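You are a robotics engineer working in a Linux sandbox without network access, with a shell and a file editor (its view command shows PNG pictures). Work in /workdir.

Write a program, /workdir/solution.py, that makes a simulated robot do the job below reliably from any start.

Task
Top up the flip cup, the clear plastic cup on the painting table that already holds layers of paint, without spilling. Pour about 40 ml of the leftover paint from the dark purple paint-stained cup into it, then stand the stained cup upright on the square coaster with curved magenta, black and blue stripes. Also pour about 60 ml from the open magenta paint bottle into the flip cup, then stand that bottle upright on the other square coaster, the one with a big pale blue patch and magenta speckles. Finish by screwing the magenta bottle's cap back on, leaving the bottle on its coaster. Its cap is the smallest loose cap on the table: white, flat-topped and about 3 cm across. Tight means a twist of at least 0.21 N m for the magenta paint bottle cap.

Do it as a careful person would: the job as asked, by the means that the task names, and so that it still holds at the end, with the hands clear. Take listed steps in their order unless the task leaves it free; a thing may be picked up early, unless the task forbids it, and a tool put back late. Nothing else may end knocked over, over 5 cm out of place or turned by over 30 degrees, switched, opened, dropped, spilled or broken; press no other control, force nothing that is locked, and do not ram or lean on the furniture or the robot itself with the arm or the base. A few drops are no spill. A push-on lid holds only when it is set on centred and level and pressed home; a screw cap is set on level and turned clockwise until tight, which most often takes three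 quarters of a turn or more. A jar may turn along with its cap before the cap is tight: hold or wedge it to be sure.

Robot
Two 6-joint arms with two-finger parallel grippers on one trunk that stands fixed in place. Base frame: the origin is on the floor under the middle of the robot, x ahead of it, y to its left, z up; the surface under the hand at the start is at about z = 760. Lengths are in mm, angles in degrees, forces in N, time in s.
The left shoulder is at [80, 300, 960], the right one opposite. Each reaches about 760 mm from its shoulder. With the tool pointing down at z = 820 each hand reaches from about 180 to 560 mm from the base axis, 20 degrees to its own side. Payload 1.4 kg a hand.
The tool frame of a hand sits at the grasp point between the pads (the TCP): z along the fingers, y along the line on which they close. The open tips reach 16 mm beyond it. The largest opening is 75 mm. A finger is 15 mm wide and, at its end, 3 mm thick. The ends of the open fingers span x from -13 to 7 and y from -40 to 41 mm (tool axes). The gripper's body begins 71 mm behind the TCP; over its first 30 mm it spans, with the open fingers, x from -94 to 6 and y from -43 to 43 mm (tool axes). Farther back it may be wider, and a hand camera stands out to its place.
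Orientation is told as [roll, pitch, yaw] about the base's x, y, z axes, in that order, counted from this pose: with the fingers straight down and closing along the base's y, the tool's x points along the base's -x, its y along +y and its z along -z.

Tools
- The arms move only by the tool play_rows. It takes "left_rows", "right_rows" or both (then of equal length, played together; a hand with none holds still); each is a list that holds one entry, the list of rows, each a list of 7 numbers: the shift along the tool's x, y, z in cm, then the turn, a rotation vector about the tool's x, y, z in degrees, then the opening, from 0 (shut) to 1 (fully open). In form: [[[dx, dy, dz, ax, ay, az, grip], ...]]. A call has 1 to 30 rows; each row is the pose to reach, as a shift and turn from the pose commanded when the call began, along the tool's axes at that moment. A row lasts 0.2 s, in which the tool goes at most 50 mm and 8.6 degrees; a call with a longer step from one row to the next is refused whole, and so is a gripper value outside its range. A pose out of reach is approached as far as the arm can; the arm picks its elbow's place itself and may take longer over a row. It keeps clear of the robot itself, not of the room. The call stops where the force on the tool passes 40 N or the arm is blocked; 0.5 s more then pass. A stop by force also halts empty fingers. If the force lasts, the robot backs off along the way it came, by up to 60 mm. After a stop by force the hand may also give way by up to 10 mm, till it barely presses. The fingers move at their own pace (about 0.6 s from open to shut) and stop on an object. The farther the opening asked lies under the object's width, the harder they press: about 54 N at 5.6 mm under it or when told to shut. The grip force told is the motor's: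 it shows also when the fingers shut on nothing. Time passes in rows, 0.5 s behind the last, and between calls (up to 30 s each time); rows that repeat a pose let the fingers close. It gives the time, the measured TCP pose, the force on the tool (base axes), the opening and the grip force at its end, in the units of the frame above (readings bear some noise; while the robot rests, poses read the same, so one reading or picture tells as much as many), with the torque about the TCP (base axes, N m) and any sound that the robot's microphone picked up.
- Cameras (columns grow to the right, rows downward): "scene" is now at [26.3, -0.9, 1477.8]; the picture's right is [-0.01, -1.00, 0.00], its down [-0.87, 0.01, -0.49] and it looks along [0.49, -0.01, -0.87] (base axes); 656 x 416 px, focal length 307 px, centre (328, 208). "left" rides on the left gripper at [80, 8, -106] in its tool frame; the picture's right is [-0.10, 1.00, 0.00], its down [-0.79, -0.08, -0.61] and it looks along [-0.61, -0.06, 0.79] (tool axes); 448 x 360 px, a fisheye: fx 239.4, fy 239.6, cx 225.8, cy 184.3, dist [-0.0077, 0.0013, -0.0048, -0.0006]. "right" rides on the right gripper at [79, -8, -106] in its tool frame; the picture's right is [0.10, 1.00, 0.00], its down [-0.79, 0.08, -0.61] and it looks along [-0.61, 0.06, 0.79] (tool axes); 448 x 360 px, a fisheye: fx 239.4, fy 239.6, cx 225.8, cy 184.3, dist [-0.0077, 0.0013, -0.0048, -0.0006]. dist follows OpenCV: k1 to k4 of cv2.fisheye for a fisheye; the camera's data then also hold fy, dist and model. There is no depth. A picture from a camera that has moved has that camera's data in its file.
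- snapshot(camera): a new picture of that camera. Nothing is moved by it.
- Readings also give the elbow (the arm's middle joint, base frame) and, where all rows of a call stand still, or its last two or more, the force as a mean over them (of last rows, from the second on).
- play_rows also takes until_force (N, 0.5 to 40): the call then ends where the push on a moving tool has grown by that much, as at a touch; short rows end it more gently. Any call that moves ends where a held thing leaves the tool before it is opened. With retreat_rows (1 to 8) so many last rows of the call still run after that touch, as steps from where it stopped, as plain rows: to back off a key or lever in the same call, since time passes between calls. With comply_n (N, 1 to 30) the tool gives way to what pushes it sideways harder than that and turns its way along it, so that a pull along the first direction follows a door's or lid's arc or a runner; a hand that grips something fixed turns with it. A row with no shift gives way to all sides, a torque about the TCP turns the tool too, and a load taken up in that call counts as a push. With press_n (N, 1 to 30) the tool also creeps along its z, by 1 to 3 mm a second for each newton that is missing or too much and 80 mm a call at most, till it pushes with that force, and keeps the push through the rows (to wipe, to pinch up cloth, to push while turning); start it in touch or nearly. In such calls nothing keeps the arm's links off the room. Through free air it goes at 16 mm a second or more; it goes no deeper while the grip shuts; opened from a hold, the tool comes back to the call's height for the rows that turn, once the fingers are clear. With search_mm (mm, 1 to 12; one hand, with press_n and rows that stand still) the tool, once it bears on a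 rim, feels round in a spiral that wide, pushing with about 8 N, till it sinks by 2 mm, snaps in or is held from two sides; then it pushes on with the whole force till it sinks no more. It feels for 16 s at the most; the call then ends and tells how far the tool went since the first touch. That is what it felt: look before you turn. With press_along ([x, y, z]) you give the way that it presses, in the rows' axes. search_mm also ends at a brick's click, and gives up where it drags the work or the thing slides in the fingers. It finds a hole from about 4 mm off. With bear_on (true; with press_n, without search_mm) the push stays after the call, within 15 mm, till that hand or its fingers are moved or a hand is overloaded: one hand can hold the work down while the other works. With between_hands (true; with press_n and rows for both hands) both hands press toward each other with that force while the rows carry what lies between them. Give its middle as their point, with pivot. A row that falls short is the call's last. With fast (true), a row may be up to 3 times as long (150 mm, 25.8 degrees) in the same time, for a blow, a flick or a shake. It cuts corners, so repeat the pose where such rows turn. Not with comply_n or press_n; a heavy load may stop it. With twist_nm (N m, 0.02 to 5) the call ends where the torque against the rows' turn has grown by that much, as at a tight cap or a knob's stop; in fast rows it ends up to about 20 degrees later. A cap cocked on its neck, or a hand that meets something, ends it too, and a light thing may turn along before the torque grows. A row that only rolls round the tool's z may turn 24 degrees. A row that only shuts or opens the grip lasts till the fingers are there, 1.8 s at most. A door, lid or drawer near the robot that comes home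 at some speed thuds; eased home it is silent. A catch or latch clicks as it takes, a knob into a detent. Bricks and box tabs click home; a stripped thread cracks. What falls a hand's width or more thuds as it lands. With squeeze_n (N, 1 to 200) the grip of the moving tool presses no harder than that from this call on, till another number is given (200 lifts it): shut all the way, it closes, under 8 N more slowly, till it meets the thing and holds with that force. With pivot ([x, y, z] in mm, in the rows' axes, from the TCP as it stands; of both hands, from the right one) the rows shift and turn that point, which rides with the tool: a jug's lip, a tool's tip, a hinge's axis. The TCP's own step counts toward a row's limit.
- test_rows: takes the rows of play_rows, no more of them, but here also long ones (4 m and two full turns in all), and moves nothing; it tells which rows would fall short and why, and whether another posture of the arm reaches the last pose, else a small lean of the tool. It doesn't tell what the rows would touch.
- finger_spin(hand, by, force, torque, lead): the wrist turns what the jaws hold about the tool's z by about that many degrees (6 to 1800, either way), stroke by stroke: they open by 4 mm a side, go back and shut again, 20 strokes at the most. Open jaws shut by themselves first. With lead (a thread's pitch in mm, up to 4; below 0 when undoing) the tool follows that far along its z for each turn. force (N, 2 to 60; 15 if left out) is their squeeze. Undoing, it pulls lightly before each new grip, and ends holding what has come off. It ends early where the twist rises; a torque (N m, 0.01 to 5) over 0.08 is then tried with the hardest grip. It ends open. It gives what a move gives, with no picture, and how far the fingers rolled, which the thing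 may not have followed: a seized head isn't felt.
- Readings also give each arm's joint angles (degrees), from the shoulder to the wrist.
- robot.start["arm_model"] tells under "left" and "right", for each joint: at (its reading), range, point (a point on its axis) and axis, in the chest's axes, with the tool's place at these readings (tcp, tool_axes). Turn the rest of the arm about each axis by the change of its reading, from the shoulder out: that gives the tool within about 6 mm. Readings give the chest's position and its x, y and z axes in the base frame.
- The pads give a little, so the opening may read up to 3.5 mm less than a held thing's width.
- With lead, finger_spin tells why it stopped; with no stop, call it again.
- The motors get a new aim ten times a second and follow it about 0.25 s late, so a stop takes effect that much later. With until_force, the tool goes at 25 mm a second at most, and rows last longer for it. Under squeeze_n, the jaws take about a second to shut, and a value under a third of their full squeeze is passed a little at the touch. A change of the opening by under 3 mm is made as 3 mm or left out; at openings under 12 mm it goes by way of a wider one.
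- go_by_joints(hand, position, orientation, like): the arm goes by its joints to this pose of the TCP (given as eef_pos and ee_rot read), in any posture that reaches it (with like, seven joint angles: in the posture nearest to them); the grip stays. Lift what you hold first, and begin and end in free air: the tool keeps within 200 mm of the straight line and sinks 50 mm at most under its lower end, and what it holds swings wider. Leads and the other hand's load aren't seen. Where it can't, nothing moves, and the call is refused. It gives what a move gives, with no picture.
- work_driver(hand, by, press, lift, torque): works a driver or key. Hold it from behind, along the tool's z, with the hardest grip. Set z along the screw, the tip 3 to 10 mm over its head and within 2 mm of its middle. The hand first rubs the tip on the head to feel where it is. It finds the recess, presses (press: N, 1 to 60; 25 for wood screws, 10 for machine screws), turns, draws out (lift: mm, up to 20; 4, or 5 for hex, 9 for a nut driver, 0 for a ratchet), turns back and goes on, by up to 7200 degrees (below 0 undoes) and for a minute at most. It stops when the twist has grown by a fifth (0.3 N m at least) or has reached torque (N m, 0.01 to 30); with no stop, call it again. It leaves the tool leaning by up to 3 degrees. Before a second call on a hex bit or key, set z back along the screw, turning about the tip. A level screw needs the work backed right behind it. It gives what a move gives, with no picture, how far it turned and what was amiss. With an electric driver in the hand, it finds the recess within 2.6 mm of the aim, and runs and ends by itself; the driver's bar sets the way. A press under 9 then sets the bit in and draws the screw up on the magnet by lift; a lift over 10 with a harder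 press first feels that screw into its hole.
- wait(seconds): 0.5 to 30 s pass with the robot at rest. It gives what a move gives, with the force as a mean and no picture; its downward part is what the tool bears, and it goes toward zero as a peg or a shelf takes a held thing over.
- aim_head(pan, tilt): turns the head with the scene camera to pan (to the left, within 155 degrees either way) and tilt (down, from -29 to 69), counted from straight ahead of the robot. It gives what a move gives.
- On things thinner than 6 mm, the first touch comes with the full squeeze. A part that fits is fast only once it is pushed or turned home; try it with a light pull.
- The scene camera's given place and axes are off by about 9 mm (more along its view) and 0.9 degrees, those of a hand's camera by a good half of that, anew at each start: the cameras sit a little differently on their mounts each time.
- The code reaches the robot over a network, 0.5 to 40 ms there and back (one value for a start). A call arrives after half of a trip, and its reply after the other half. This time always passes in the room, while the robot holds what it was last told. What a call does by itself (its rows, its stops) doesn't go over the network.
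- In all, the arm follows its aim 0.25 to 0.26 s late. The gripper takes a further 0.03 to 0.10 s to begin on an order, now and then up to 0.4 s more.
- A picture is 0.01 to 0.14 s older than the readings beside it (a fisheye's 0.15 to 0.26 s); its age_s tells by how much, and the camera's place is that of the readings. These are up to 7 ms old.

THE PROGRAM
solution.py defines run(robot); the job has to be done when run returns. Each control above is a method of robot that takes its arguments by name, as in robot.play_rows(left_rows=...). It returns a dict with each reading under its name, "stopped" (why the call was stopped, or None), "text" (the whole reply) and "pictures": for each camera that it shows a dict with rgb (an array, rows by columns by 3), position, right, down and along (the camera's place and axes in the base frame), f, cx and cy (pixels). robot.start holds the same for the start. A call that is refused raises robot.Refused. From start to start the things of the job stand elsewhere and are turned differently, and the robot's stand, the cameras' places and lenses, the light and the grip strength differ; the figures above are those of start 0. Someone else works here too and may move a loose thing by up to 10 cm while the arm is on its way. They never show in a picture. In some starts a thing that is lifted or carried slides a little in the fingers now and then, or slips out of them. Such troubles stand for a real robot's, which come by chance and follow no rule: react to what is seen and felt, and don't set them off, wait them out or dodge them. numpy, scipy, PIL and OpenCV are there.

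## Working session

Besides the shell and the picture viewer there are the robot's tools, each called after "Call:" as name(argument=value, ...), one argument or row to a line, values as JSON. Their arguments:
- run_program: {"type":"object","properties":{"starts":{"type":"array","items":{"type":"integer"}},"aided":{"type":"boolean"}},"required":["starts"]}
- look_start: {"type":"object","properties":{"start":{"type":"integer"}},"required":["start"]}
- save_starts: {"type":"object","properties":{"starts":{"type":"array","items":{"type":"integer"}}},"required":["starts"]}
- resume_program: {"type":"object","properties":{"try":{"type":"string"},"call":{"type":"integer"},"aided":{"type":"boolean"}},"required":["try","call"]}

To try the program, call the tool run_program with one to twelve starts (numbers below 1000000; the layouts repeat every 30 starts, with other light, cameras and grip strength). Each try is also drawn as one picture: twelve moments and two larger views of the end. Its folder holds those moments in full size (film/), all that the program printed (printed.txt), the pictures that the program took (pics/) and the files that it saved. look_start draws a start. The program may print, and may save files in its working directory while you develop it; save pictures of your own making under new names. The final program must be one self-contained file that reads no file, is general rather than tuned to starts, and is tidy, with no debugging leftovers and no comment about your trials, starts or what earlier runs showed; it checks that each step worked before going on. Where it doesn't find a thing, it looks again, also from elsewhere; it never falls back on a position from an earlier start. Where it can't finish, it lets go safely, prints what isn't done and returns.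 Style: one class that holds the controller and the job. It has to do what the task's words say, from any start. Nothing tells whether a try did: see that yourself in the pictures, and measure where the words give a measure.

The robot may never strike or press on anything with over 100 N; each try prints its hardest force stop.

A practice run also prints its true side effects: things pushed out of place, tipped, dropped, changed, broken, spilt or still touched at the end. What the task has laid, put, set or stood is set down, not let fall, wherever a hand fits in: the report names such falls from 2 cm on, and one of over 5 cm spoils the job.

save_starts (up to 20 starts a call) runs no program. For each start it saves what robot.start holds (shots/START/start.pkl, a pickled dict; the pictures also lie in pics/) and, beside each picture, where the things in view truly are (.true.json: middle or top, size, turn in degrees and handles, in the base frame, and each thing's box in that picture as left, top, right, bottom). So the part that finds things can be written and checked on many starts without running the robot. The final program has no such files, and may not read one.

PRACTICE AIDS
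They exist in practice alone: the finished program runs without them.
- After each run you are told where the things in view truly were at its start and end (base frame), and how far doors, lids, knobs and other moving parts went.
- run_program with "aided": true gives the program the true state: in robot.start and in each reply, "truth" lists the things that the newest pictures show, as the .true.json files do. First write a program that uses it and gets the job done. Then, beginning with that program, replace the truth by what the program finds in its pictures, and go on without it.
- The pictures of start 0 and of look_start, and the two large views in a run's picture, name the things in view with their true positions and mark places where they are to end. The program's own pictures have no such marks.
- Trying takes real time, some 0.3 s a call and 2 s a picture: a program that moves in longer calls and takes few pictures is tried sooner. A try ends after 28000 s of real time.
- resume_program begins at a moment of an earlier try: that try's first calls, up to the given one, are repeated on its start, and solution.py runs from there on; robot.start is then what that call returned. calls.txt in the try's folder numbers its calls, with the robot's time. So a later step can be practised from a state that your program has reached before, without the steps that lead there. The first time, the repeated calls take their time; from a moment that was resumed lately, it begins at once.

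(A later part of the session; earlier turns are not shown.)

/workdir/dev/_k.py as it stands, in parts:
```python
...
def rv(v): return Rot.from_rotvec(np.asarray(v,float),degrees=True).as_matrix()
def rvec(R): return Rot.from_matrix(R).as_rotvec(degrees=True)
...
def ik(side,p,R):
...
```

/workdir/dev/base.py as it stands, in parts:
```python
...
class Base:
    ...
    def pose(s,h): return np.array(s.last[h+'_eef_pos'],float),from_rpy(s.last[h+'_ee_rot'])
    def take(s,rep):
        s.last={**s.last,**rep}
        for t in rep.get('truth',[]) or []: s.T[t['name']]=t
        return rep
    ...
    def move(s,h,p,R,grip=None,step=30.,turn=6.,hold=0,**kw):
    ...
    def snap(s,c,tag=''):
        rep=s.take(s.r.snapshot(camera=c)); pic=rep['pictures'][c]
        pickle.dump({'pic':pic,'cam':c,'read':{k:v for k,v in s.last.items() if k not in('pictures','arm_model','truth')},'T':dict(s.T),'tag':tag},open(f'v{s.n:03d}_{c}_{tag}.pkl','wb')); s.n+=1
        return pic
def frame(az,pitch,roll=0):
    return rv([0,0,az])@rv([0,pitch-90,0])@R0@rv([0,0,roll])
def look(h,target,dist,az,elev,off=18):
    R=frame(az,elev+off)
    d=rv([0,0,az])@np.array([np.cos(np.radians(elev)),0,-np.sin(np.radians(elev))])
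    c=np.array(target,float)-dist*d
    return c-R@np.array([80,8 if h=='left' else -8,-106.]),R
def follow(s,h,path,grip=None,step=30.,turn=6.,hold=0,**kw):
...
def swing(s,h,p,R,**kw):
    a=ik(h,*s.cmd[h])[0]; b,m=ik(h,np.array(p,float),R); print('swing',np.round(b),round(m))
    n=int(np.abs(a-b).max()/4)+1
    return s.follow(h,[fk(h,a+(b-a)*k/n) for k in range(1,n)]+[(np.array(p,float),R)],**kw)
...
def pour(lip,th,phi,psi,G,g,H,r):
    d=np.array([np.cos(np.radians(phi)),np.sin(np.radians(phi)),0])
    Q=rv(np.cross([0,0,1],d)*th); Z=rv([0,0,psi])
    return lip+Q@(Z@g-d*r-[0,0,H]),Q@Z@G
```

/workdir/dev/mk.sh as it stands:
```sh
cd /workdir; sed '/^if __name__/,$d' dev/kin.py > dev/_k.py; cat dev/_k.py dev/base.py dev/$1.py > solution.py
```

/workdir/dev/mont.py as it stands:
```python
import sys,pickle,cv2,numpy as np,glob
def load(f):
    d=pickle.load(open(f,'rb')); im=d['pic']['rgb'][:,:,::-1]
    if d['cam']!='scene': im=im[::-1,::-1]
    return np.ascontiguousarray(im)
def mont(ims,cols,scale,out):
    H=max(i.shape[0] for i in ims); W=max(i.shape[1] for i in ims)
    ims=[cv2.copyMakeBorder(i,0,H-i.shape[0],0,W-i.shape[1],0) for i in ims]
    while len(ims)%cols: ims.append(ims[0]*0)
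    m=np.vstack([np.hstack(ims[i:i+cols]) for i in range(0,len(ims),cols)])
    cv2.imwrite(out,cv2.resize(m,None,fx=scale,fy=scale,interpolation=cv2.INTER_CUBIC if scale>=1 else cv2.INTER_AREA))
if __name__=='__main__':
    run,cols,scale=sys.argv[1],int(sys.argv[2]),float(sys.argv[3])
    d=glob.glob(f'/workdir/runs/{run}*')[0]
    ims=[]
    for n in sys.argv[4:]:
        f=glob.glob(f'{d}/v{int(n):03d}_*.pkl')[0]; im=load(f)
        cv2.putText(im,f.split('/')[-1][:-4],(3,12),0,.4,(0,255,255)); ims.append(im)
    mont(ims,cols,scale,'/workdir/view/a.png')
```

View /workdir/view/a.png

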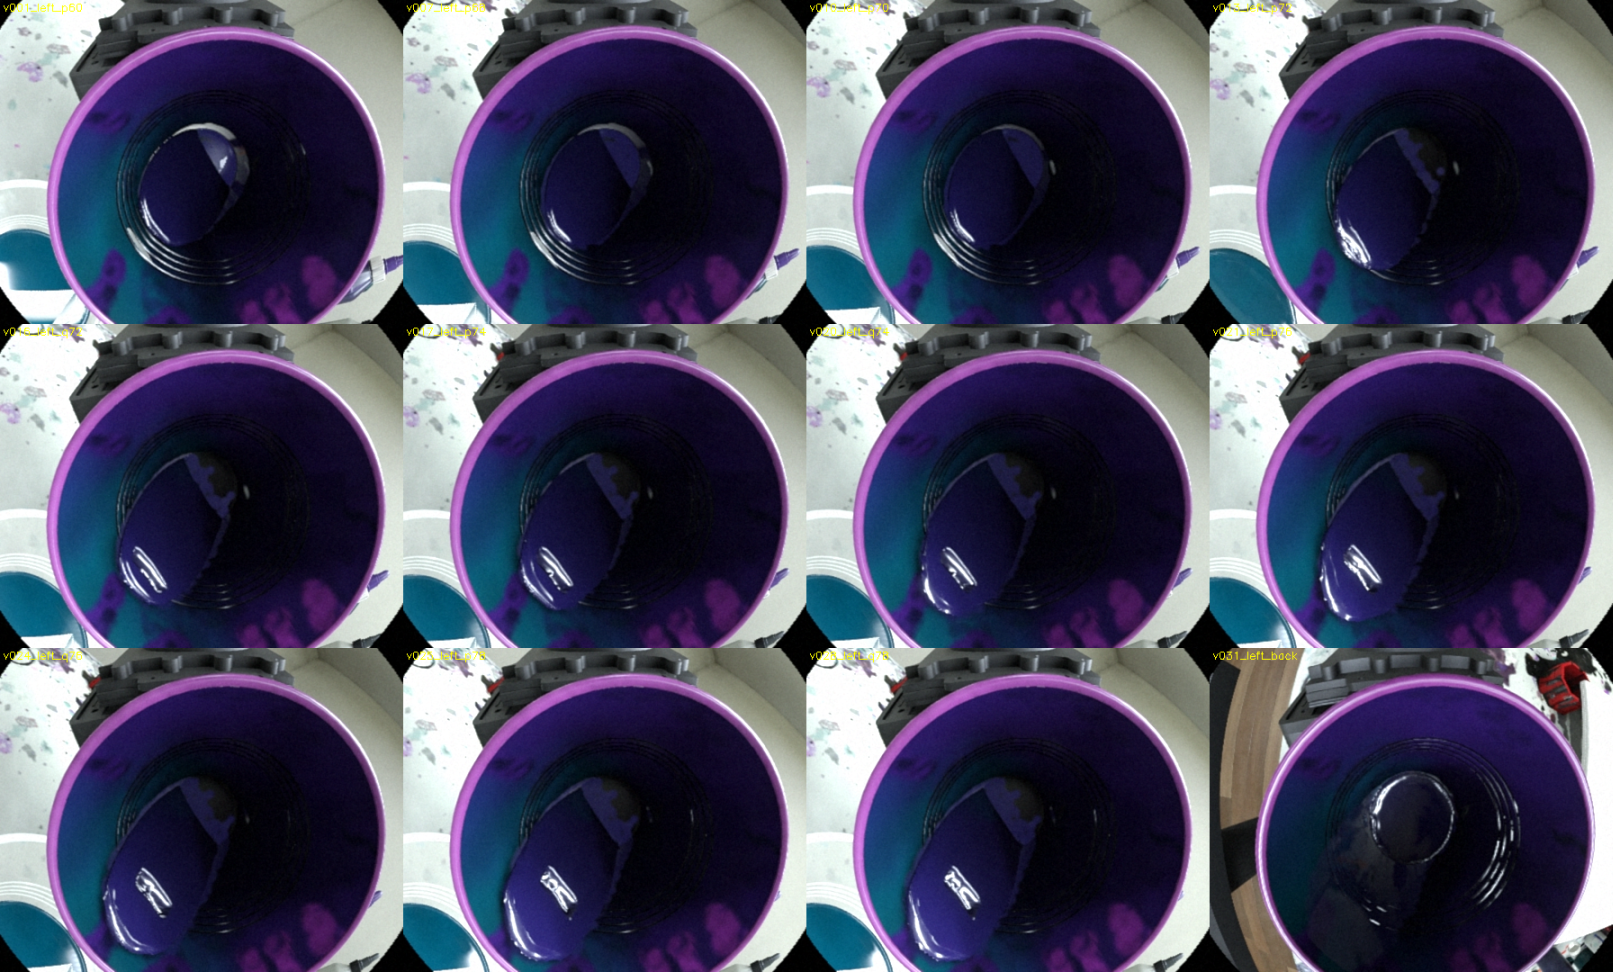

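```bash
cd /workdir; python3 -c "
import sys; sys.path.insert(0,'dev')
from mont import *
g=lambda n:load(glob.glob(f'runs/004*/v{n:03d}_*')[0])
up=lambda a,s:cv2.resize(a,None,fx=s,fy=s,interpolation=cv2.INTER_CUBIC)
mont([up(g(26)[180:340,140:300],3.3),up(g(27)[130:250,270:390],4.4),up(g(34)[200:360,140:300],3.3)],3,1,'view/b.png')
"; grep -E "^(60|65|68)" runs/004_start0/printed.txt | cut -c1-170; grep "left t" runs/004_start0/printed.txt | head -5
```

```text
60 {'name': 'paint stained cup', 'centre': [659.0, 17.0, 903.0], 'size': [92.0, 89.0, 124.0], 'yaw': 162.0, 'tilt': 58, 'foot_top_z': [816.0, 990.0]} {'name': 'flip cup',
65 {'name': 'paint stained cup', 'centre': [658.0, 16.0, 907.0], 'size': [92.0, 89.0, 124.0], 'yaw': 158.0, 'tilt': 62, 'foot_top_z': [821.0, 992.0]} {'name': 'flip cup',
68 {'name': 'paint stained cup', 'centre': [657.0, 16.0, 909.0], 'size': [92.0, 89.0, 124.0], 'yaw': 156.0, 'tilt': 65, 'foot_top_z': [825.0, 993.0]} {'name': 'flip cup',
 left t 33.9 cmd [671.2  34.1 894.3] err [-4.2  3.7 -2.6] [0.3 1.5 0.2] F [-10.7, 4.2, -1.1] [-0.07, 0.04, -0.02] w 63.7 16.4
 left t 36.1 cmd [672.7  35.4 903.1] err [ 1.3  2.2 -6.6] [-0.5  0.9  0.3] F [8.6, -3.4, -0.8] [-0.03, 0.14, 0.04] w 63.7 16.1
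 left t 41.7 cmd [672.9  35.5 911.8] err [ 1.   2.5 -9.6] [-0.4  1.1  0.4] F [6.3, -0.7, -1.1] [-0.14, 0.15, -0.03] w 63.7 16.0
 left t 46.9 cmd [672.7  35.4 917.1] err [  0.2   2.3 -11.3] [-0.1  1.3  0.4] F [7.0, -2.1, -0.4] [-0.1, 0.12, -0.01] w 63.7 16.6
 left t 51.7 cmd [672.4  35.2 920.6] err [ -0.2   2.9 -12.4] [0.  1.7 0.2] F [7.6, -1.7, -0.6] [-0.08, 0.09, -0.01] w 63.7 16.0
```

View /workdir/view/b.png

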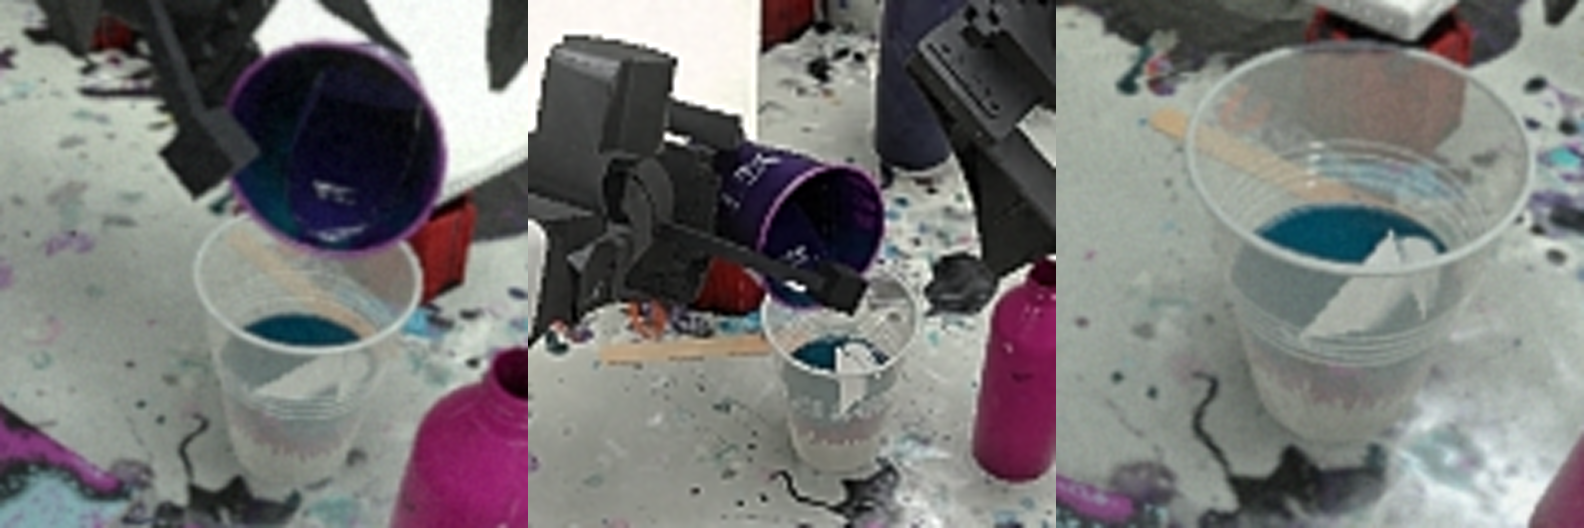

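```bash
cd /workdir; cat > dev/e3.py <<'E'
def run(robot):
    b=Base(robot)
    flip=np.array([590,-34,822.])
    psi=-80; b.cmd['left']=(np.array([477,259,944.]),frame(psi,42,180)); b.grip['left']=0
    b.swing('right',*look('right',[*flip[:2],850],330,45,40,14)); time.sleep(.3); b.snap('right','flip')
    G=frame(0,42,180); g=np.array([0,0,34.]); psi=-78; phi=-140
    d=np.array([np.cos(np.radians(phi)),np.sin(np.radians(phi)),0])
    P=lambda t,dz=0,o=(0,0,0):pour(np.array([*flip[:2],935+dz])-4*d+o,t,phi,psi,G,g,124,44)
    path=[P(15,70,(-60,170,0)),P(40,30,(-20,50,0)),P(52,5)]
    b.follow('left',path,step=15,turn=3)
    for t in(76,80,83,86,90,95):
        b.follow('left',[P(t)],turn=2)
        for k in range(2):
            r=b.take(robot.wait(seconds=1+4*k)); b.snap('left',f'p{t}'); b.snap('right',f'p{t}')
        print(t,b.T['paint stained cup']['tilt'],b.T['paint stained cup']['centre'],b.T['flip cup'])
    b.follow('left',[P(55)],turn=4); b.snap('left','back'); b.snap('right','back'); time.sleep(3); b.snap('left','back'); b.snap('right','back')
    b.follow('left',path[::-1]+[(np.array([477,259,944.]),frame(psi,42,180))],step=15,turn=3); time.sleep(1); b.snap('left','back'); b.snap('right','back'); b.snap('scene','back')
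    b.swing('right',*look('right',[*flip[:2],850],240,30,45,12)); time.sleep(.3); b.snap('right','flip')
    b.swing('right',*look('right',[*flip[:2],850],220,25,15,12)); time.sleep(.3); b.snap('right','flip')
E
sh dev/mk.sh e3
```

```text
(no output)
```

Call:
resume_program(
  try="003_start0",
  call=24,
  aided=true,
)

```text
start 0: the program ran to its end; ended at 103 s after 58 calls; force stops 0; side effects: leftover cup is still touched; picture: runs/005_start0/film.png
truly, at the start (base frame, mm): paint stained cup middle [477.0, 259.0, 822.0], turned 174.0 degrees; flip cup middle [590.0, -34.0, 822.0], turned -175.0 degrees; magenta and black coaster middle [327.0, 208.0, 763.0], turned 76.0 degrees; magenta paint bottle middle [579.0, -152.0, 845.0], turned 139.0 degrees; pale blue and magenta coaster middle [441.0, -2.0, 763.0], turned -65.0 degrees; magenta paint bottle cap middle [420.0, -110.0, 768.0], turned -90.0 degrees; toothpick middle [677.0, 255.0, 761.0], turned -66.0 degrees; purple coated stir stick middle [700.0, -350.0, 761.0], turned -4.0 degrees; clean stir stick middle [696.0, -380.0, 761.0], turned -1.0 degrees; clean stir stick middle [692.0, -410.0, 761.0], turned 2.0 degrees; plastic riser middle [718.0, 476.0, 791.0], turned -90.0 degrees; orange stained stir stick middle [668.0, 56.0, 761.0], turned -85.0 degrees; plastic riser middle [739.0, 44.0, 791.0], turned -90.0 degrees
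truly, at the end (base frame, mm): paint stained cup middle [482.0, 248.0, 964.0], turned -179.0 degrees; flip cup middle [590.0, -34.0, 822.0], turned -175.0 degrees; magenta and black coaster middle [327.0, 208.0, 763.0], turned 76.0 degrees; magenta paint bottle middle [579.0, -152.0, 845.0], turned 139.0 degrees; pale blue and magenta coaster middle [441.0, -2.0, 763.0], turned -65.0 degrees; magenta paint bottle cap middle [420.0, -110.0, 768.0], turned -90.0 degrees; orange stained stir stick middle [668.0, 56.0, 761.0], turned -85.0 degrees; plastic riser middle [739.0, 44.0, 791.0], turned -90.0 degrees; plastic riser middle [718.0, 476.0, 791.0], turned -90.0 degrees; purple paint bottle middle [883.0, -104.0, 872.0], turned -90.0 degrees; purple coated stir stick middle [700.0, -350.0, 761.0], turned -4.0 degrees; purple paint bottle cap middle [883.0, -104.0, 1000.0], turned -90.0 degrees; clean stir stick middle [696.0, -380.0, 761.0], turned -1.0 degrees; clean stir stick middle [692.0, -410.0, 761.0], turned 2.0 degrees; large canvas middle [900.0, 250.0, 830.0], turned -90.0 degrees
, -0.13] w 74.9 0.1
 left t 33.1 cmd [668.1  31.6 919.3] err [-4.1  2.3 -4.4] [0.3 1.5 0.2] F [-9.4, 3.6, -1.2] [-0.08, -0.02, -0.04] w 63.7 16.0
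 left t 36.2 cmd [668.1  31.5 955.9] err [ -1.9   3.4 -19.9] [ 1.   2.7 -0.1] F [7.5, -3.5, 0.0] [0.03, 0.14, 0.06] w 63.7 16.7
76 74 [648.0, 11.0, 934.0] {'name': 'flip cup', 'centre': [590.0, -34.0, 822.0], 'size': [92.0, 89.0, 124.0], 'yaw': -175.0, 'tilt': 0, 'foot_top_z': [760.0, 884.0]}
 left t 44.2 cmd [666.8  30.5 962.7] err [ -2.2   3.  -20.8] [0.7 2.6 0.1] F [9.2, -3.2, -1.5] [-0.02, 0.13, -0.03] w 63.7 16.6
80 77 [647.0, 10.0, 938.0] {'name': 'flip cup', 'centre': [590.0, -34.0, 822.0], 'size': [92.0, 89.0, 124.0], 'yaw': -175.0, 'tilt': 0, 'foot_top_z': [760.0, 884.0]}
 left t 52.2 cmd [665.6  29.4 967.7] err [ -2.3   2.9 -21.3] [ 0.9  2.8 -0. ] F [5.2, -2.9, -1.1] [-0.02, 0.07, -0.06] w 63.7 16.8
83 81 [646.0, 8.0, 944.0] {'name': 'flip cup', 'centre': [590.0, -34.0, 822.0], 'size': [92.0, 89.0, 124.0], 'yaw': -175.0, 'tilt': 0, 'foot_top_z': [760.0, 884.0]}
 left t 60.4 cmd [664.2  28.3 972.6] err [ -1.    2.3 -17.2] [ 0.8  2.1 -0.1] F [4.3, -1.6, -2.7] [0.11, -0.03, -0.02] w 63.7 16.0
86 84 [646.0, 7.0, 951.0] {'name': 'flip cup', 'centre': [590.0, -34.0, 822.0], 'size': [92.0, 89.0, 124.0], 'yaw': -175.0, 'tilt': 0, 'foot_top_z': [760.0, 884.0]}
 left t 68.4 cmd [662.   26.4 979. ] err [ -0.5   2.2 -16.1] [ 0.6  1.9 -0.1] F [7.6, -1.9, -0.9] [-0.01, 0.03, -0.03] w 63.4 16.7
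90 89 [644.0, 5.0, 955.0] {'name': 'flip cup', 'centre': [590.0, -34.0, 822.0], 'size': [92.0, 89.0, 124.0], 'yaw': -175.0, 'tilt': 0, 'foot_top_z': [760.0, 884.0]}
 left t 76.7 cmd [658.8  23.7 986.7] err [  0.3   2.1 -13.7] [ 0.5  1.7 -0. ] F [10.2, -4.5, -1.2] [0.03, 0.1, 0.04] w 63.4 16.3
95 93 [642.0, 2.0, 962.0] {'name': 'flip cup', 'centre': [590.0, -34.0, 822.0], 'size': [92.0, 89.0, 124.0], 'yaw': -175.0, 'tilt': 0, 'foot_top_z': [760.0, 884.0]}
 left t 86.3 cmd [668.9  32.2 919.4] err [-2.4 -1.1  2.2] [ 0.7 -0.4  0.1] F [-8.3, 3.8, 0.0] [0.05, -0.1, -0.02] w 63.4 16.4
 left t 95.0 cmd [477. 259. 944.] err [ 0.8 -1.2 -7.5] [ 0.7  0.8 -0.1] F [6.3, 1.6, -1.1] [0.07, 0.06, 0.02] w 63.4 16.0
swing [27. 45.  0. 46. 56. 88. -3.] 10
 right t 97.8 cmd [547.1 -49.5 974.4] err [0.9 0.7 2.3] [ 0.5 -0.4  0.7] F [-10.5, -5.8, -4.9] [0.08, 0.0, 0.08] w 74.9 0.1
swing [ 29.  18.   0. 117. -18.  93.   2.] 58
 right t 102.4 cmd [512.5 -61.3 930.1] err [ 2.4  1.4 -6.9] [-0.3  0.7  1. ] F [4.2, 2.3, -0.5] [-0.08, 0.07, 0.02] w 74.9 0.1
```

```bash
cd /workdir; grep -E "^[0-9]" runs/005_start0/printed.txt | cut -c1-60; python3 -c "
import sys; sys.path.insert(0,'dev')
from mont import *
def g(n):
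    f=glob.glob(f'runs/005*/v{n:03d}_*')[0]; return load(f),f.split('/')[-1][:-4]
up=lambda a,s:cv2.resize(a,None,fx=s,fy=s,interpolation=cv2.INTER_CUBIC)
def lab(a,t): a=a.copy(); cv2.putText(a,t,(2,12),0,.45,(0,255,255)); return a
mont([lab(up(g(n)[0][170:340,160:290],2),g(n)[1]) for n in (4,6,8,10,12,14,16,18,20,22,24,26,28,30,32,33)],6,1,'view/b.png')
"; python3 dev/mont.py 005 4 .85 5 7 11 15 19 23 27 29
```

```text
76 74 [648.0, 11.0, 934.0] {'name': 'flip cup', 'centre': [5
80 77 [647.0, 10.0, 938.0] {'name': 'flip cup', 'centre': [5
83 81 [646.0, 8.0, 944.0] {'name': 'flip cup', 'centre': [59
86 84 [646.0, 7.0, 951.0] {'name': 'flip cup', 'centre': [59
90 89 [644.0, 5.0, 955.0] {'name': 'flip cup', 'centre': [59
95 93 [642.0, 2.0, 962.0] {'name': 'flip cup', 'centre': [59
```

View /workdir/view/b.png

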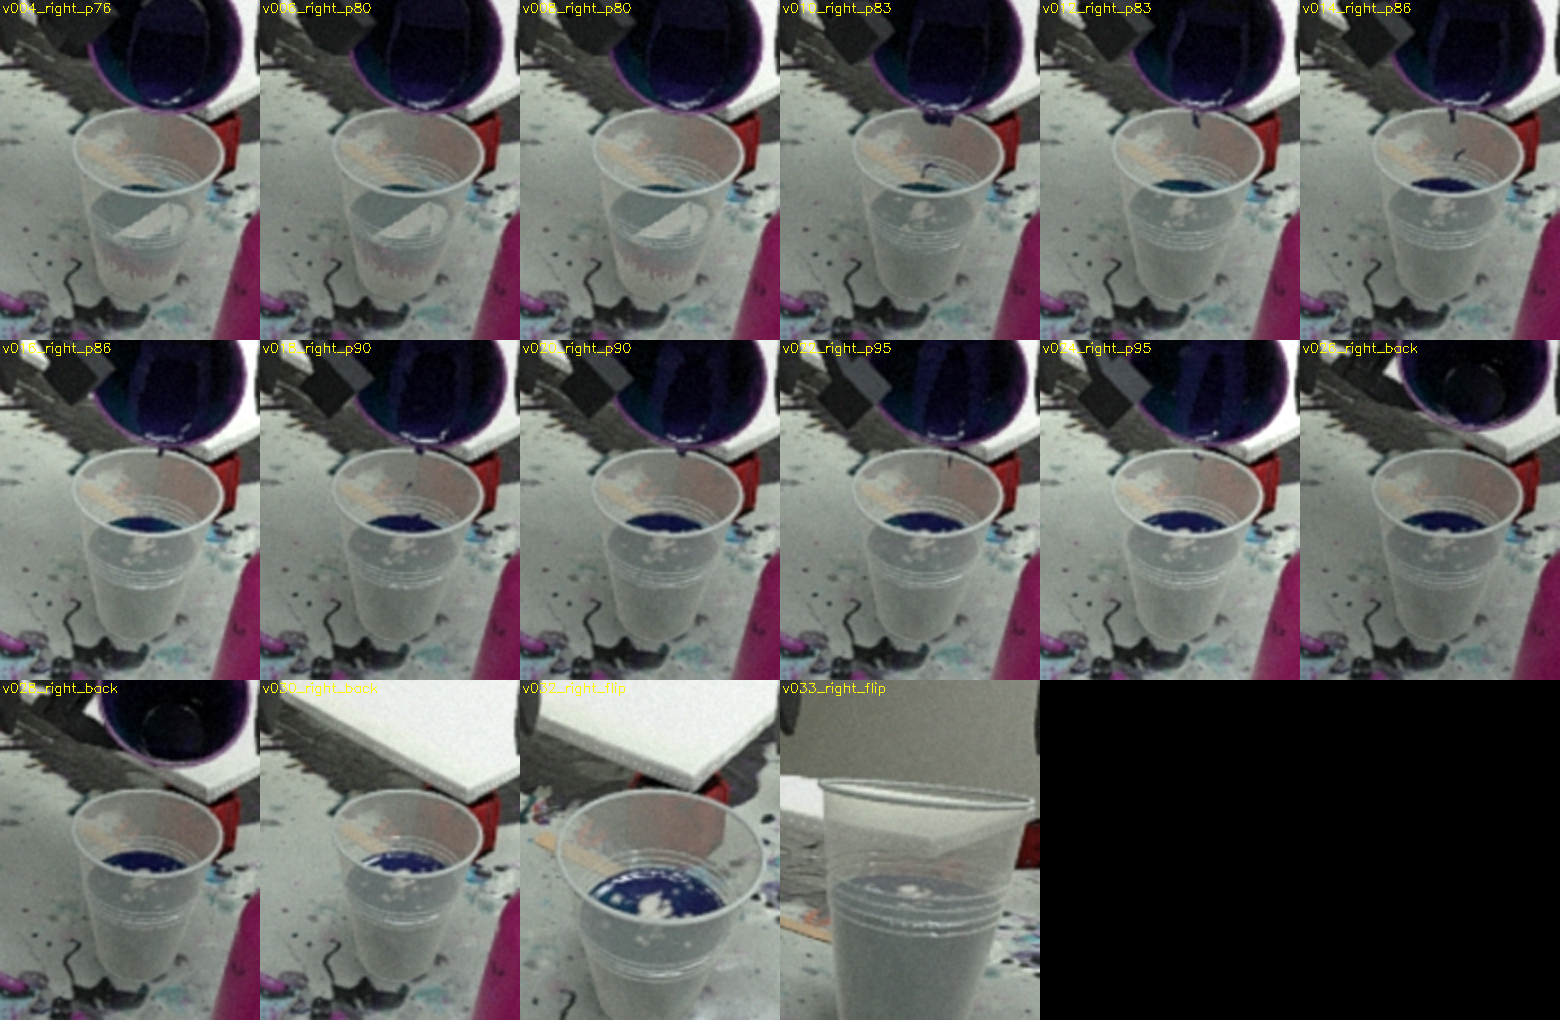

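View /workdir/view/a.png

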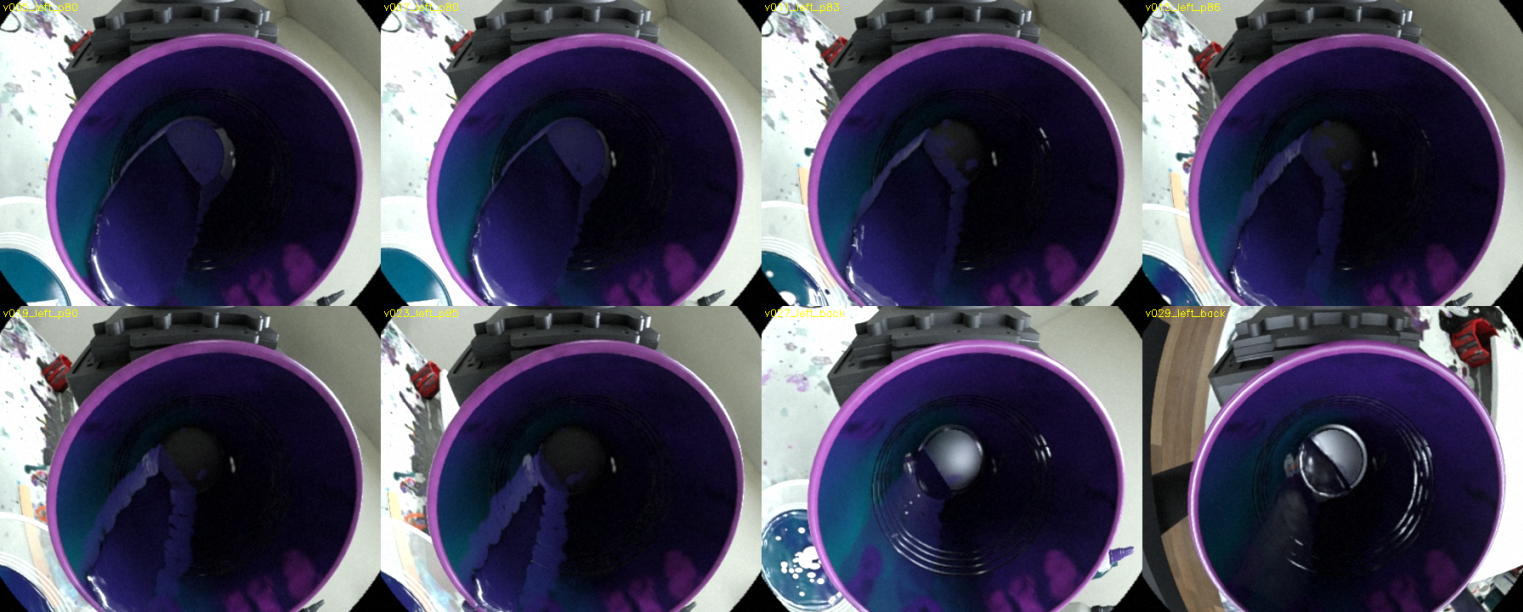

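```bash
cd /workdir; tail -2 runs/005_start0/calls.txt; cat >> dev/base.py <<'E'
def settle(s,h,p,R,n=3,tol=1.0,**kw):
    p=np.array(p,float)
    for k in range(n):
        a,B=s.pose(h); e=p-a; w=rvec(R@B.T)
        if np.linalg.norm(e)<tol and np.linalg.norm(w)<.4: break
        c,C=s.cmd[h]; s.follow(h,[(c+e*.9,rv(w*.9)@C)],**kw)
    a,B=s.pose(h); print('  settled',k,np.round(a-p,1),np.round(rvec(B@R.T),1))
Base.settle=settle
def hor(a): return np.array([np.cos(np.radians(a)),np.sin(np.radians(a)),0])
E
cat > dev/e4.py <<'E'
def run(robot):
    b=Base(robot)
    flip=np.array([590,-34,822.]); c1=np.array([327,208,767.]); bot=np.array([579,-152,760.]); c2=np.array([441,-2,767.])
    b.cmd['left']=(np.array([477,259,944.]),frame(-78,42,180)); b.grip['left']=0
    b.move('right',[420,-200,980],frame(15,35))
    R=frame(-95,42,180); d=hor(-95); g=c1+[0,0,36]
    b.move('left',g+[0,0,100],R,turn=4); b.move('left',g+[0,0,15],R,step=15); b.settle('left',g+[0,0,15],R); b.snap('left','pl'); print(b.T['paint stained cup'])
    c,C=b.cmd['left']
    for k in range(5):
        b.move('left',c-[0,0,6*k+6],C,step=3)
    b.snap('scene','pl'); print(b.T['paint stained cup'])
    b.move('left',*b.cmd['left'],grip=1,hold=4)
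    b.move('left',g-80*d+[0,0,8],R,step=10); b.move('left',g-80*d+[0,0,200],R); b.snap('scene','pl'); print(b.T['paint stained cup'])
    b.swing('left',*look('left',[*flip[:2],850],320,-35,45,14)); time.sleep(.3); b.snap('left','flip')
    psi=15; R=frame(psi,12); d=hor(psi); g=bot+[0,0,105]
    b.move('right',g-90*d+[0,0,10],R); b.settle('right',g-90*d,R); time.sleep(.3); b.snap('right','pre')
    c,C=b.cmd['right']; b.move('right',c+90*d,C,step=12); b.settle('right',g,R);time.sleep(.3); b.snap('right','at'); b.snap('scene','at')
    b.move('right',*b.cmd['right'],grip=0,hold=6,squeeze_n=25); b.snap('right','shut'); print(b.T['magenta paint bottle'])
    b.move('right',g+[0,0,100],R,step=15); b.settle('right',g+[0,0,100],R); time.sleep(.3); b.snap('right','up'); b.snap('scene','up'); print(b.T['magenta paint bottle'])
E
sh dev/mk.sh e4
```

```text
81 102.4 s play_rows
82 102.7 s snapshot
```

Call:
resume_program(
  try="005_start0",
  call=82,
  aided=true,
)

```text
start 0: the program ran to its end; ended at 144 s after 36 calls; force stops 0; side effects: magenta bottle is still touched; picture: runs/006_start0/film.png
truly, at the start (base frame, mm): paint stained cup middle [477.0, 259.0, 822.0], turned 174.0 degrees; flip cup middle [590.0, -34.0, 822.0], turned -175.0 degrees; magenta and black coaster middle [327.0, 208.0, 763.0], turned 76.0 degrees; magenta paint bottle middle [579.0, -152.0, 845.0], turned 139.0 degrees; pale blue and magenta coaster middle [441.0, -2.0, 763.0], turned -65.0 degrees; magenta paint bottle cap middle [420.0, -110.0, 768.0], turned -90.0 degrees; toothpick middle [677.0, 255.0, 761.0], turned -66.0 degrees; purple coated stir stick middle [700.0, -350.0, 761.0], turned -4.0 degrees; clean stir stick middle [696.0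, -380.0, 761.0], turned -1.0 degrees; clean stir stick middle [692.0, -410.0, 761.0], turned 2.0 degrees; plastic riser middle [718.0, 476.0, 791.0], turned -90.0 degrees; orange stained stir stick middle [668.0, 56.0, 761.0], turned -85.0 degrees; plastic riser middle [739.0, 44.0, 791.0], turned -90.0 degrees
truly, at the end (base frame, mm): paint stained cup middle [330.0, 196.0, 829.0], turned 164.0 degrees; flip cup middle [590.0, -34.0, 822.0], turned -175.0 degrees; magenta and black coaster middle [327.0, 208.0, 763.0], turned 75.0 degrees; magenta paint bottle middle [580.0, -152.0, 945.0], turned 139.0 degrees; pale blue and magenta coaster middle [441.0, -2.0, 763.0], turned -65.0 degrees; magenta paint bottle cap middle [420.0, -110.0, 768.0], turned -90.0 degrees; orange stained stir stick middle [668.0, 56.0, 761.0], turned -85.0 degrees; plastic riser middle [739.0, 44.0, 791.0], turned -90.0 degrees; purple coated stir stick middle [700.0, -350.0, 761.0], turned -4.0 degrees; purple paint bottle cap middle [883.0, -104.0, 1000.0], turned -90.0 degrees; purple paint bottle middle [883.0, -104.0, 872.0], turned -90.0 degrees; clean stir stick middle [696.0, -380.0, 761.0], turned -1.0 degrees; clean stir stick middle [692.0, -410.0, 761.0], turned 2.0 degrees; grey paint bottle cap middle [950.0, -230.0, 978.0], turned -90.0 degrees; toothpick middle [677.0, 255.0, 761.0], turned -66.0 degrees; grey paint bottle middle [950.0, -230.0, 861.0], turned -90.0 degrees
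tilt': 0, 'foot_top_z': [767.0, 892.0]}
 left t 116.9 cmd [327.4 207.7 787.3] err [ 1.6 -2.3 14.3] [-2.6 -0.   0.9] F [-0.3, 0.5, -0.5] [-0.07, 0.01, 0.0] w 74.9 0.1
 left t 119.2 cmd [334.  287.7 811. ] err [ 1.4 -1.5  2.3] [-0.  -0.5  0.1] F [-1.7, -2.7, 1.4] [-0.03, -0.04, 0.04] w 74.9 0.1
 left t 121.2 cmd [ 334.   287.7 1003. ] err [  0.1  -2.9 -20.2] [-0.7  0.6  0.1] F [-0.2, -1.7, -2.1] [-0.04, -0.02, 0.05] w 74.9 0.1
{'name': 'paint stained cup', 'centre': [330.0, 196.0, 829.0], 'size': [92.0, 89.0, 124.0], 'yaw': 164.0, 'tilt': 0, 'foot_top_z': [767.0, 891.0]}
swing [32. 47.  0. 30. 72. 89. -2.] 3
 left t 129.1 cmd [ 501.    18.6 1026.6] err [ -1.6   0.4 -12.8] [-0.3 -0.   0.3] F [-9.9, 6.2, -5.5] [-0.13, 0.05, 0.06] w 74.9 0.1
 right t 131.0 cmd [ 492.1 -175.3  875. ] err [-1.5  1.2  5.3] [ 0.6 -0.4 -0.3] F [-0.9, -1.0, 2.2] [0.01, 0.15, 0.04] w 74.9 0.2
 right t 131.7 cmd [ 493.4 -176.4  861.2] err [-2.7  0.9  4.1] [ 0.9 -0.3 -0.6] F [-2.1, -0.6, 4.8] [0.0, 0.14, -0.05] w 74.9 0.0
 right t 132.4 cmd [ 494.6 -176.2  861. ] err [-2.4  1.5  4.5] [ 0.9 -0.5 -0.6] F [-1.4, -0.8, 2.3] [0.07, 0.03, -0.01] w 74.9 0.0
  settled 2 [0.1 0.6 0.5] [ 0.  -0.2 -0.1]
 right t 134.9 cmd [ 581.6 -152.9  861. ] err [-2.1  1.8  9.5] [ 1.1 -1.4 -0.8] F [-4.5, -1.4, 2.9] [0.07, -0.06, -0.08] w 74.9 0.2
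 right t 135.6 cmd [ 581.1 -153.7  856. ] err [-1.7  2.1  9.7] [ 0.7 -1.3 -0.9] F [-4.5, -0.8, 3.6] [0.03, 0.02, -0.05] w 74.9 0.1
  settled 1 [0.4 0.4 0.7] [-0.4 -0.  -0.1]
 right t 138.9 cmd [ 581.1 -153.7  856. ] err [-1.7  2.   9.3] [ 0.7 -1.2 -0.4] F [-2.8, -1.2, 0.8] [0.07, 0.0, -0.03] w 56.8 22.1
{'name': 'magenta paint bottle', 'centre': [579.0, -152.0, 845.0], 'size': [58.0, 58.0, 170.0], 'yaw': 139.0, 'tilt': 0, 'foot_top_z': [760.0, 930.0]}
 right t 141.0 cmd [ 579. -152.  965.] err [-11.4  -3.  -28.7] [-1.3  4.2 -0.2] F [-0.3, 0.3, -5.0] [0.01, -0.12, 0.03] w 56.8 21.7
 right t 141.8 cmd [ 589.3 -149.3  990.8] err [-11.3  -3.  -33.7] [-1.5  5.3 -0.5] F [-0.8, 0.6, -5.8] [-0.04, -0.02, 0.03] w 56.8 21.5
 right t 142.5 cmd [ 590.2 -149.   997.9] err [-10.6  -3.5 -33.6] [-1.5  5.5 -0.7] F [5.1, 2.9, -6.4] [0.02, -0.05, 0.0] w 56.8 21.5
 right t 143.2 cmd [ 589.6 -148.6  998.6] err [ -9.1  -2.9 -31.3] [-1.4  5.2 -0.6] F [2.7, 1.0, -5.2] [-0.04, 0.06, -0.05] w 56.8 21.3
  settled 2 [1.5 0.5 2.3] [ 0.2 -0.3  0.1]
{'name': 'magenta paint bottle', 'centre': [580.0, -152.0, 945.0], 'size': [58.0, 58.0, 170.0], 'yaw': 139.0, 'tilt': 1, 'foot_top_z': [860.0, 1030.0]}
```

```bash
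cd /workdir; head -16 runs/006_start0/printed.txt | cut -c1-200; tail -1 runs/006_start0/calls.txt; python3 dev/mont.py 006 3 .8 0 3 4 5 7 8
```

```text
 right t 104.5 cmd [ 420. -200.  980.] err [0.1 2.  3.9] [ 0.5 -1.1 -0.5] F [-0.7, -0.4, -0.5] [-0.02, -0.13, 0.04] w 74.9 0.0
 left t 106.2 cmd [327. 208. 903.] err [ 2.   0.6 -1. ] [-0.2  0.3  0.6] F [5.2, 2.2, -1.1] [-0.09, 0.08, 0.01] w 63.4 15.9
 left t 107.9 cmd [327. 208. 818.] err [2.  1.1 3. ] [-0.1 -0.6  0.5] F [0.5, -0.2, 2.3] [-0.05, 0.04, 0.03] w 63.4 16.4
 left t 108.6 cmd [325.2 207.  815.3] err [0.3 0.5 2. ] [-0.2 -0.3  0.3] F [-1.0, -0.2, 0.5] [-0.02, -0.01, 0.06] w 63.4 16.5
 left t 109.3 cmd [326.6 207.5 815.9] err [-0.6  0.2  0.6] [-0.2 -0.   0.1] F [-1.0, 0.3, 0.2] [-0.07, -0.02, 0.03] w 63.4 16.0
 left t 110.1 cmd [327.4 207.7 817.3] err [-0.6  0.5 -0.3] [-0.2  0.2  0. ] F [0.3, 0.5, -0.8] [-0.03, -0.04, -0.03] w 63.4 16.1
  settled 2 [-0.2  0.2 -1. ] [ 0.   0.2 -0.1]
{'name': 'paint stained cup', 'centre': [329.0, 199.0, 845.0], 'size': [92.0, 89.0, 124.0], 'yaw': 163.0, 'tilt': 1, 'foot_top_z': [782.0, 908.0]}
 left t 111.0 cmd [327.4 207.7 811.3] err [0.9 0.8 2.2] [-0.  -0.3  0.1] F [-0.6, -0.1, 1.8] [-0.01, 0.04, 0.03] w 63.4 16.3
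 left t 111.9 cmd [327.4 207.7 805.3] err [0.4 0.9 2. ] [-0.  -0.3  0.1] F [-0.5, -0.8, 2.2] [-0.02, 0.05, -0.01] w 63.4 16.7
 left t 112.8 cmd [327.4 207.7 799.3] err [0.4 0.7 2.2] [-0.  -0.3  0.1] F [-0.4, -0.8, 1.3] [-0.05, 0.02, 0.01] w 63.4 15.6
 left t 113.8 cmd [327.4 207.7 793.3] err [ 0.7 -0.7  7.2] [-0.8 -0.3  0.3] F [-2.9, 0.5, 4.8] [0.14, -0.02, -0.05] w 63.4 16.5
 left t 114.7 cmd [327.4 207.7 787.3] err [ 1.2 -2.5 12.7] [-2.3 -0.1  0.6] F [-2.8, -0.8, 6.3] [0.07, -0.01, 0.0] w 63.4 16.2
{'name': 'paint stained cup', 'centre': [331.0, 196.0, 829.0], 'size': [92.0, 89.0, 124.0], 'yaw': 164.0, 'tilt': 0, 'foot_top_z': [767.0, 892.0]}
 left t 116.9 cmd [327.4 207.7 787.3] err [ 1.6 -2.3 14.3] [-2.6 -0.   0.9] F [-0.3, 0.5, -0.5] [-0.07, 0.01, 0.0] w 74.9 0.1
 left t 119.2 cmd [334.  287.7 811. ] err [ 1.4 -1.5  2.3] [-0.  -0.5  0.1] F [-1.7, -2.7, 1.4] [-0.03, -0.04, 0.04] w 74.9 0.1
118 143.5 s snapshot
```

View /workdir/view/a.png

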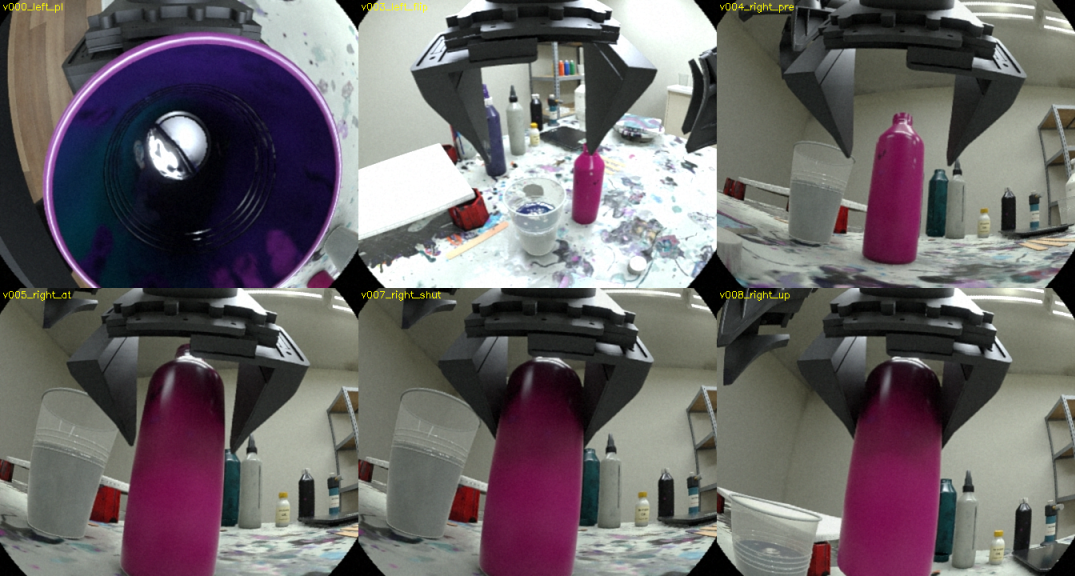

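```bash
cd /workdir; cat > dev/e5.py <<'E'
def run(robot):
    b=Base(robot)
    flip=np.array([590,-34,822.]); c2=np.array([441,-2,767.])
    b.cmd['right']=(np.array([589.6,-148.6,998.6]),rv([1.4,-5.2,.6])@b.pose('right')[1]); b.grip['right']=0
    b.cmd['left']=look('left',[*flip[:2],850],320,-35,45,14)
    b.swing('left',*look('left',[*flip[:2],850],345,-50,42,14)); time.sleep(.3); b.snap('left','flip')
    G=frame(0,12); g=np.array([0,0,105.]); psi=35; phi=98; d=hor(phi)
    P=lambda t,dz=0,o=(0,0,0):pour(np.array([*flip[:2],925+dz])-6*d+o,t,phi,psi,G,g,170,12)
    def go(p,R,**kw):
        a,B=b.pose('right'); c,C=b.cmd['right']
        b.follow('right',[(p+c-a,C@B.T@R)],**kw); print(np.round(ik('right',p,R)[0]))
    path=[P(20,100,(0,-60,0)),P(40,50,(0,-20,0)),P(55,15)]
    for x in path: go(*x,step=15,turn=3)
    for t in(65,72,76,80,83,86,89,92):
        go(*P(t),turn=2); b.snap('left',f'p{t}')
        r=b.take(robot.wait(seconds=2)); b.snap('left',f'p{t}')
        print(t,b.T['magenta paint bottle']['tilt'],b.T['magenta paint bottle']['centre'],b.T['flip cup']['centre'])
    b.snap('scene','p'); b.snap('right','p')
    go(*P(60,10),turn=6); b.snap('left','back'); time.sleep(3); b.snap('left','back')
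    for x in path[::-1]: go(*x,step=15,turn=3)
    b.snap('left','back')
E
sh dev/mk.sh e5
```

```text
(no output)
```

Call:
resume_program(
  try="006_start0",
  call=118,
  aided=true,
)

```text
start 0: the program ran to its end; ended at 190 s after 46 calls; force stops 0; side effects: magenta bottle is still touched; picture: runs/007_start0/film.png
truly, at the start (base frame, mm): paint stained cup middle [477.0, 259.0, 822.0], turned 174.0 degrees; flip cup middle [590.0, -34.0, 822.0], turned -175.0 degrees; magenta and black coaster middle [327.0, 208.0, 763.0], turned 76.0 degrees; magenta paint bottle middle [579.0, -152.0, 845.0], turned 139.0 degrees; pale blue and magenta coaster middle [441.0, -2.0, 763.0], turned -65.0 degrees; magenta paint bottle cap middle [420.0, -110.0, 768.0], turned -90.0 degrees; toothpick middle [677.0, 255.0, 761.0], turned -66.0 degrees; purple coated stir stick middle [700.0, -350.0, 761.0], turned -4.0 degrees; clean stir stick middle [696.0, -380.0, 761.0], turned -1.0 degrees; clean stir stick middle [692.0, -410.0, 761.0], turned 2.0 degrees; plastic riser middle [718.0, 476.0, 791.0], turned -90.0 degrees; orange stained stir stick middle [668.0, 56.0, 761.0], turned -85.0 degrees; plastic riser middle [739.0, 44.0, 791.0], turned -90.0 degrees
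truly, at the end (base frame, mm): paint stained cup middle [330.0, 196.0, 829.0], turned 164.0 degrees; flip cup middle [590.0, -31.0, 822.0], turned -176.0 degrees; magenta and black coaster middle [327.0, 208.0, 763.0], turned 75.0 degrees; magenta paint bottle middle [597.0, -157.0, 932.0], turned 160.0 degrees; pale blue and magenta coaster middle [441.0, -2.0, 763.0], turned -65.0 degrees; magenta paint bottle cap middle [420.0, -110.0, 768.0], turned -90.0 degrees; plastic riser middle [739.0, 44.0, 791.0], turned -90.0 degrees; orange stained stir stick middle [668.0, 56.0, 761.0], turned -85.0 degrees; purple coated stir stick middle [700.0, -350.0, 761.0], turned -4.0 degrees; purple paint bottle cap middle [883.0, -104.0, 1000.0], turned -90.0 degrees; purple paint bottle middle [883.0, -104.0, 872.0], turned -90.0 degrees; clean stir stick middle [696.0, -380.0, 761.0], turned -1.0 degrees; clean stir stick middle [692.0, -410.0, 761.0], turned 2.0 degrees; grey paint bottle cap middle [950.0, -230.0, 978.0], turned -90.0 degrees; toothpick middle [677.0, 255.0, 761.0], turned -66.0 degrees; grey paint bottle middle [950.0, -230.0, 861.0], turned -90.0 degrees
06] w 56.8 21.9
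[ 27.  34.   0. 100. -15. 102. -50.]
 right t 153.1 cmd [611.2 -98.8 922.2] err [-8.6 -3.9 -6.9] [ 0.6  2.3 -0.6] F [-4.2, -2.7, -0.5] [0.17, 0.0, 0.01] w 56.8 22.1
[ 29.  36.   0.  99. -14. 108. -57.]
65 64 [604.0, -116.0, 903.0] [590.0, -34.0, 822.0]
 right t 157.0 cmd [ 608.5 -101.1  923. ] err [-7.  -2.2 -6.7] [ 0.9  1.9 -0.1] F [-4.4, -2.5, -1.8] [0.24, -0.01, 0.06] w 56.8 22.1
[ 30.  36.   0.  97. -12. 112. -63.]
72 71 [603.0, -118.0, 905.0] [590.0, -34.0, 822.0]
 right t 160.6 cmd [ 607.1 -102.9  927.8] err [ -8.3  -2.1 -12. ] [1.  2.6 0.2] F [-6.2, -4.7, -4.1] [0.23, -0.06, 0.03] w 56.8 22.1
[ 31.  37.   0.  97. -11. 115. -66.]
76 75 [601.0, -119.0, 906.0] [590.0, -34.0, 822.0]
 right t 164.3 cmd [ 608.3 -103.5  937.7] err [ -8.7  -1.3 -13.4] [0.7 2.8 0.3] F [-4.4, -3.8, -3.2] [0.17, -0.05, 0.08] w 56.8 21.0
[ 31.  37.   0.  96. -11. 117. -69.]
80 80 [602.0, -119.0, 915.0] [590.0, -34.0, 822.0]
 right t 167.8 cmd [ 608.6 -104.2  942.5] err [ -7.6  -0.5 -14.2] [1.7 2.8 0.3] F [-2.6, -2.2, -1.5] [0.14, 0.03, 0.02] w 56.8 21.6
[ 32.  38.   0.  95. -10. 119. -71.]
83 82 [603.0, -119.0, 920.0] [590.0, -34.0, 822.0]
 right t 171.3 cmd [ 607.6 -104.7  946.6] err [ -6.6   0.2 -18.3] [5.6 3.4 0.5] F [-1.7, -1.6, -2.4] [0.11, 0.06, 0.06] w 56.8 21.9
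[ 32.  38.   0.  95. -10. 121. -74.]
86 82 [603.0, -118.0, 920.0] [590.0, -34.0, 822.0]
 right t 174.7 cmd [ 606.5 -104.8  954.2] err [ -5.5   0.4 -26. ] [12.5  4.4  0.8] F [-2.4, -1.0, -0.6] [0.15, 0.01, 0.01] w 56.8 21.7
[ 33.  38.   0.  94. -10. 123. -76.]
89 82 [603.0, -118.0, 920.0] [590.0, -34.0, 822.0]
 right t 178.2 cmd [ 605.3 -104.3  965.2] err [ -4.3   0.  -37. ] [22.1  5.8  1.1] F [-1.8, -2.1, -1.3] [0.16, 0.04, 0.09] w 56.8 21.2
[ 33.  39.   0.  94. -10. 125. -78.]
92 82 [603.0, -118.0, 920.0] [590.0, -34.0, 822.0]
 right t 182.1 cmd [ 603.8 -101.8  950. ] err [ -2.8   1.1 -34.2] [20.7  4.9 -0.5] F [5.0, 1.4, -1.7] [0.04, 0.07, 0.08] w 56.8 21.6
[ 28.  35.   0.  99. -14. 105. -54.]
 right t 186.3 cmd [ 602.  -100.6  946.8] err [ -1.3   1.6 -32.2] [20.8  4.5 -0.7] F [2.5, 0.4, -2.4] [0.03, 0.05, 0.01] w 56.8 21.6
[ 27.  34.   0. 100. -15. 102. -50.]
 right t 188.0 cmd [ 599.2 -112.   965.1] err [ -7.   -0.6 -51.8] [20.6  7.2  0.2] F [5.1, 1.8, -4.0] [0.02, -0.05, 0.03] w 56.8 21.7
[ 23.  29.   0. 103. -16.  91. -39.]
 right t 189.9 cmd [ 602.5 -132.5 1019.8] err [ -3.9 -19.4 -67.4] [20.6  7.7 -0.5] F [4.3, 1.9, -3.6] [-0.06, 0.0, -0.03] w 56.8 22.4
[ 15.  23.   0. 107. -19.  76. -24.]
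```

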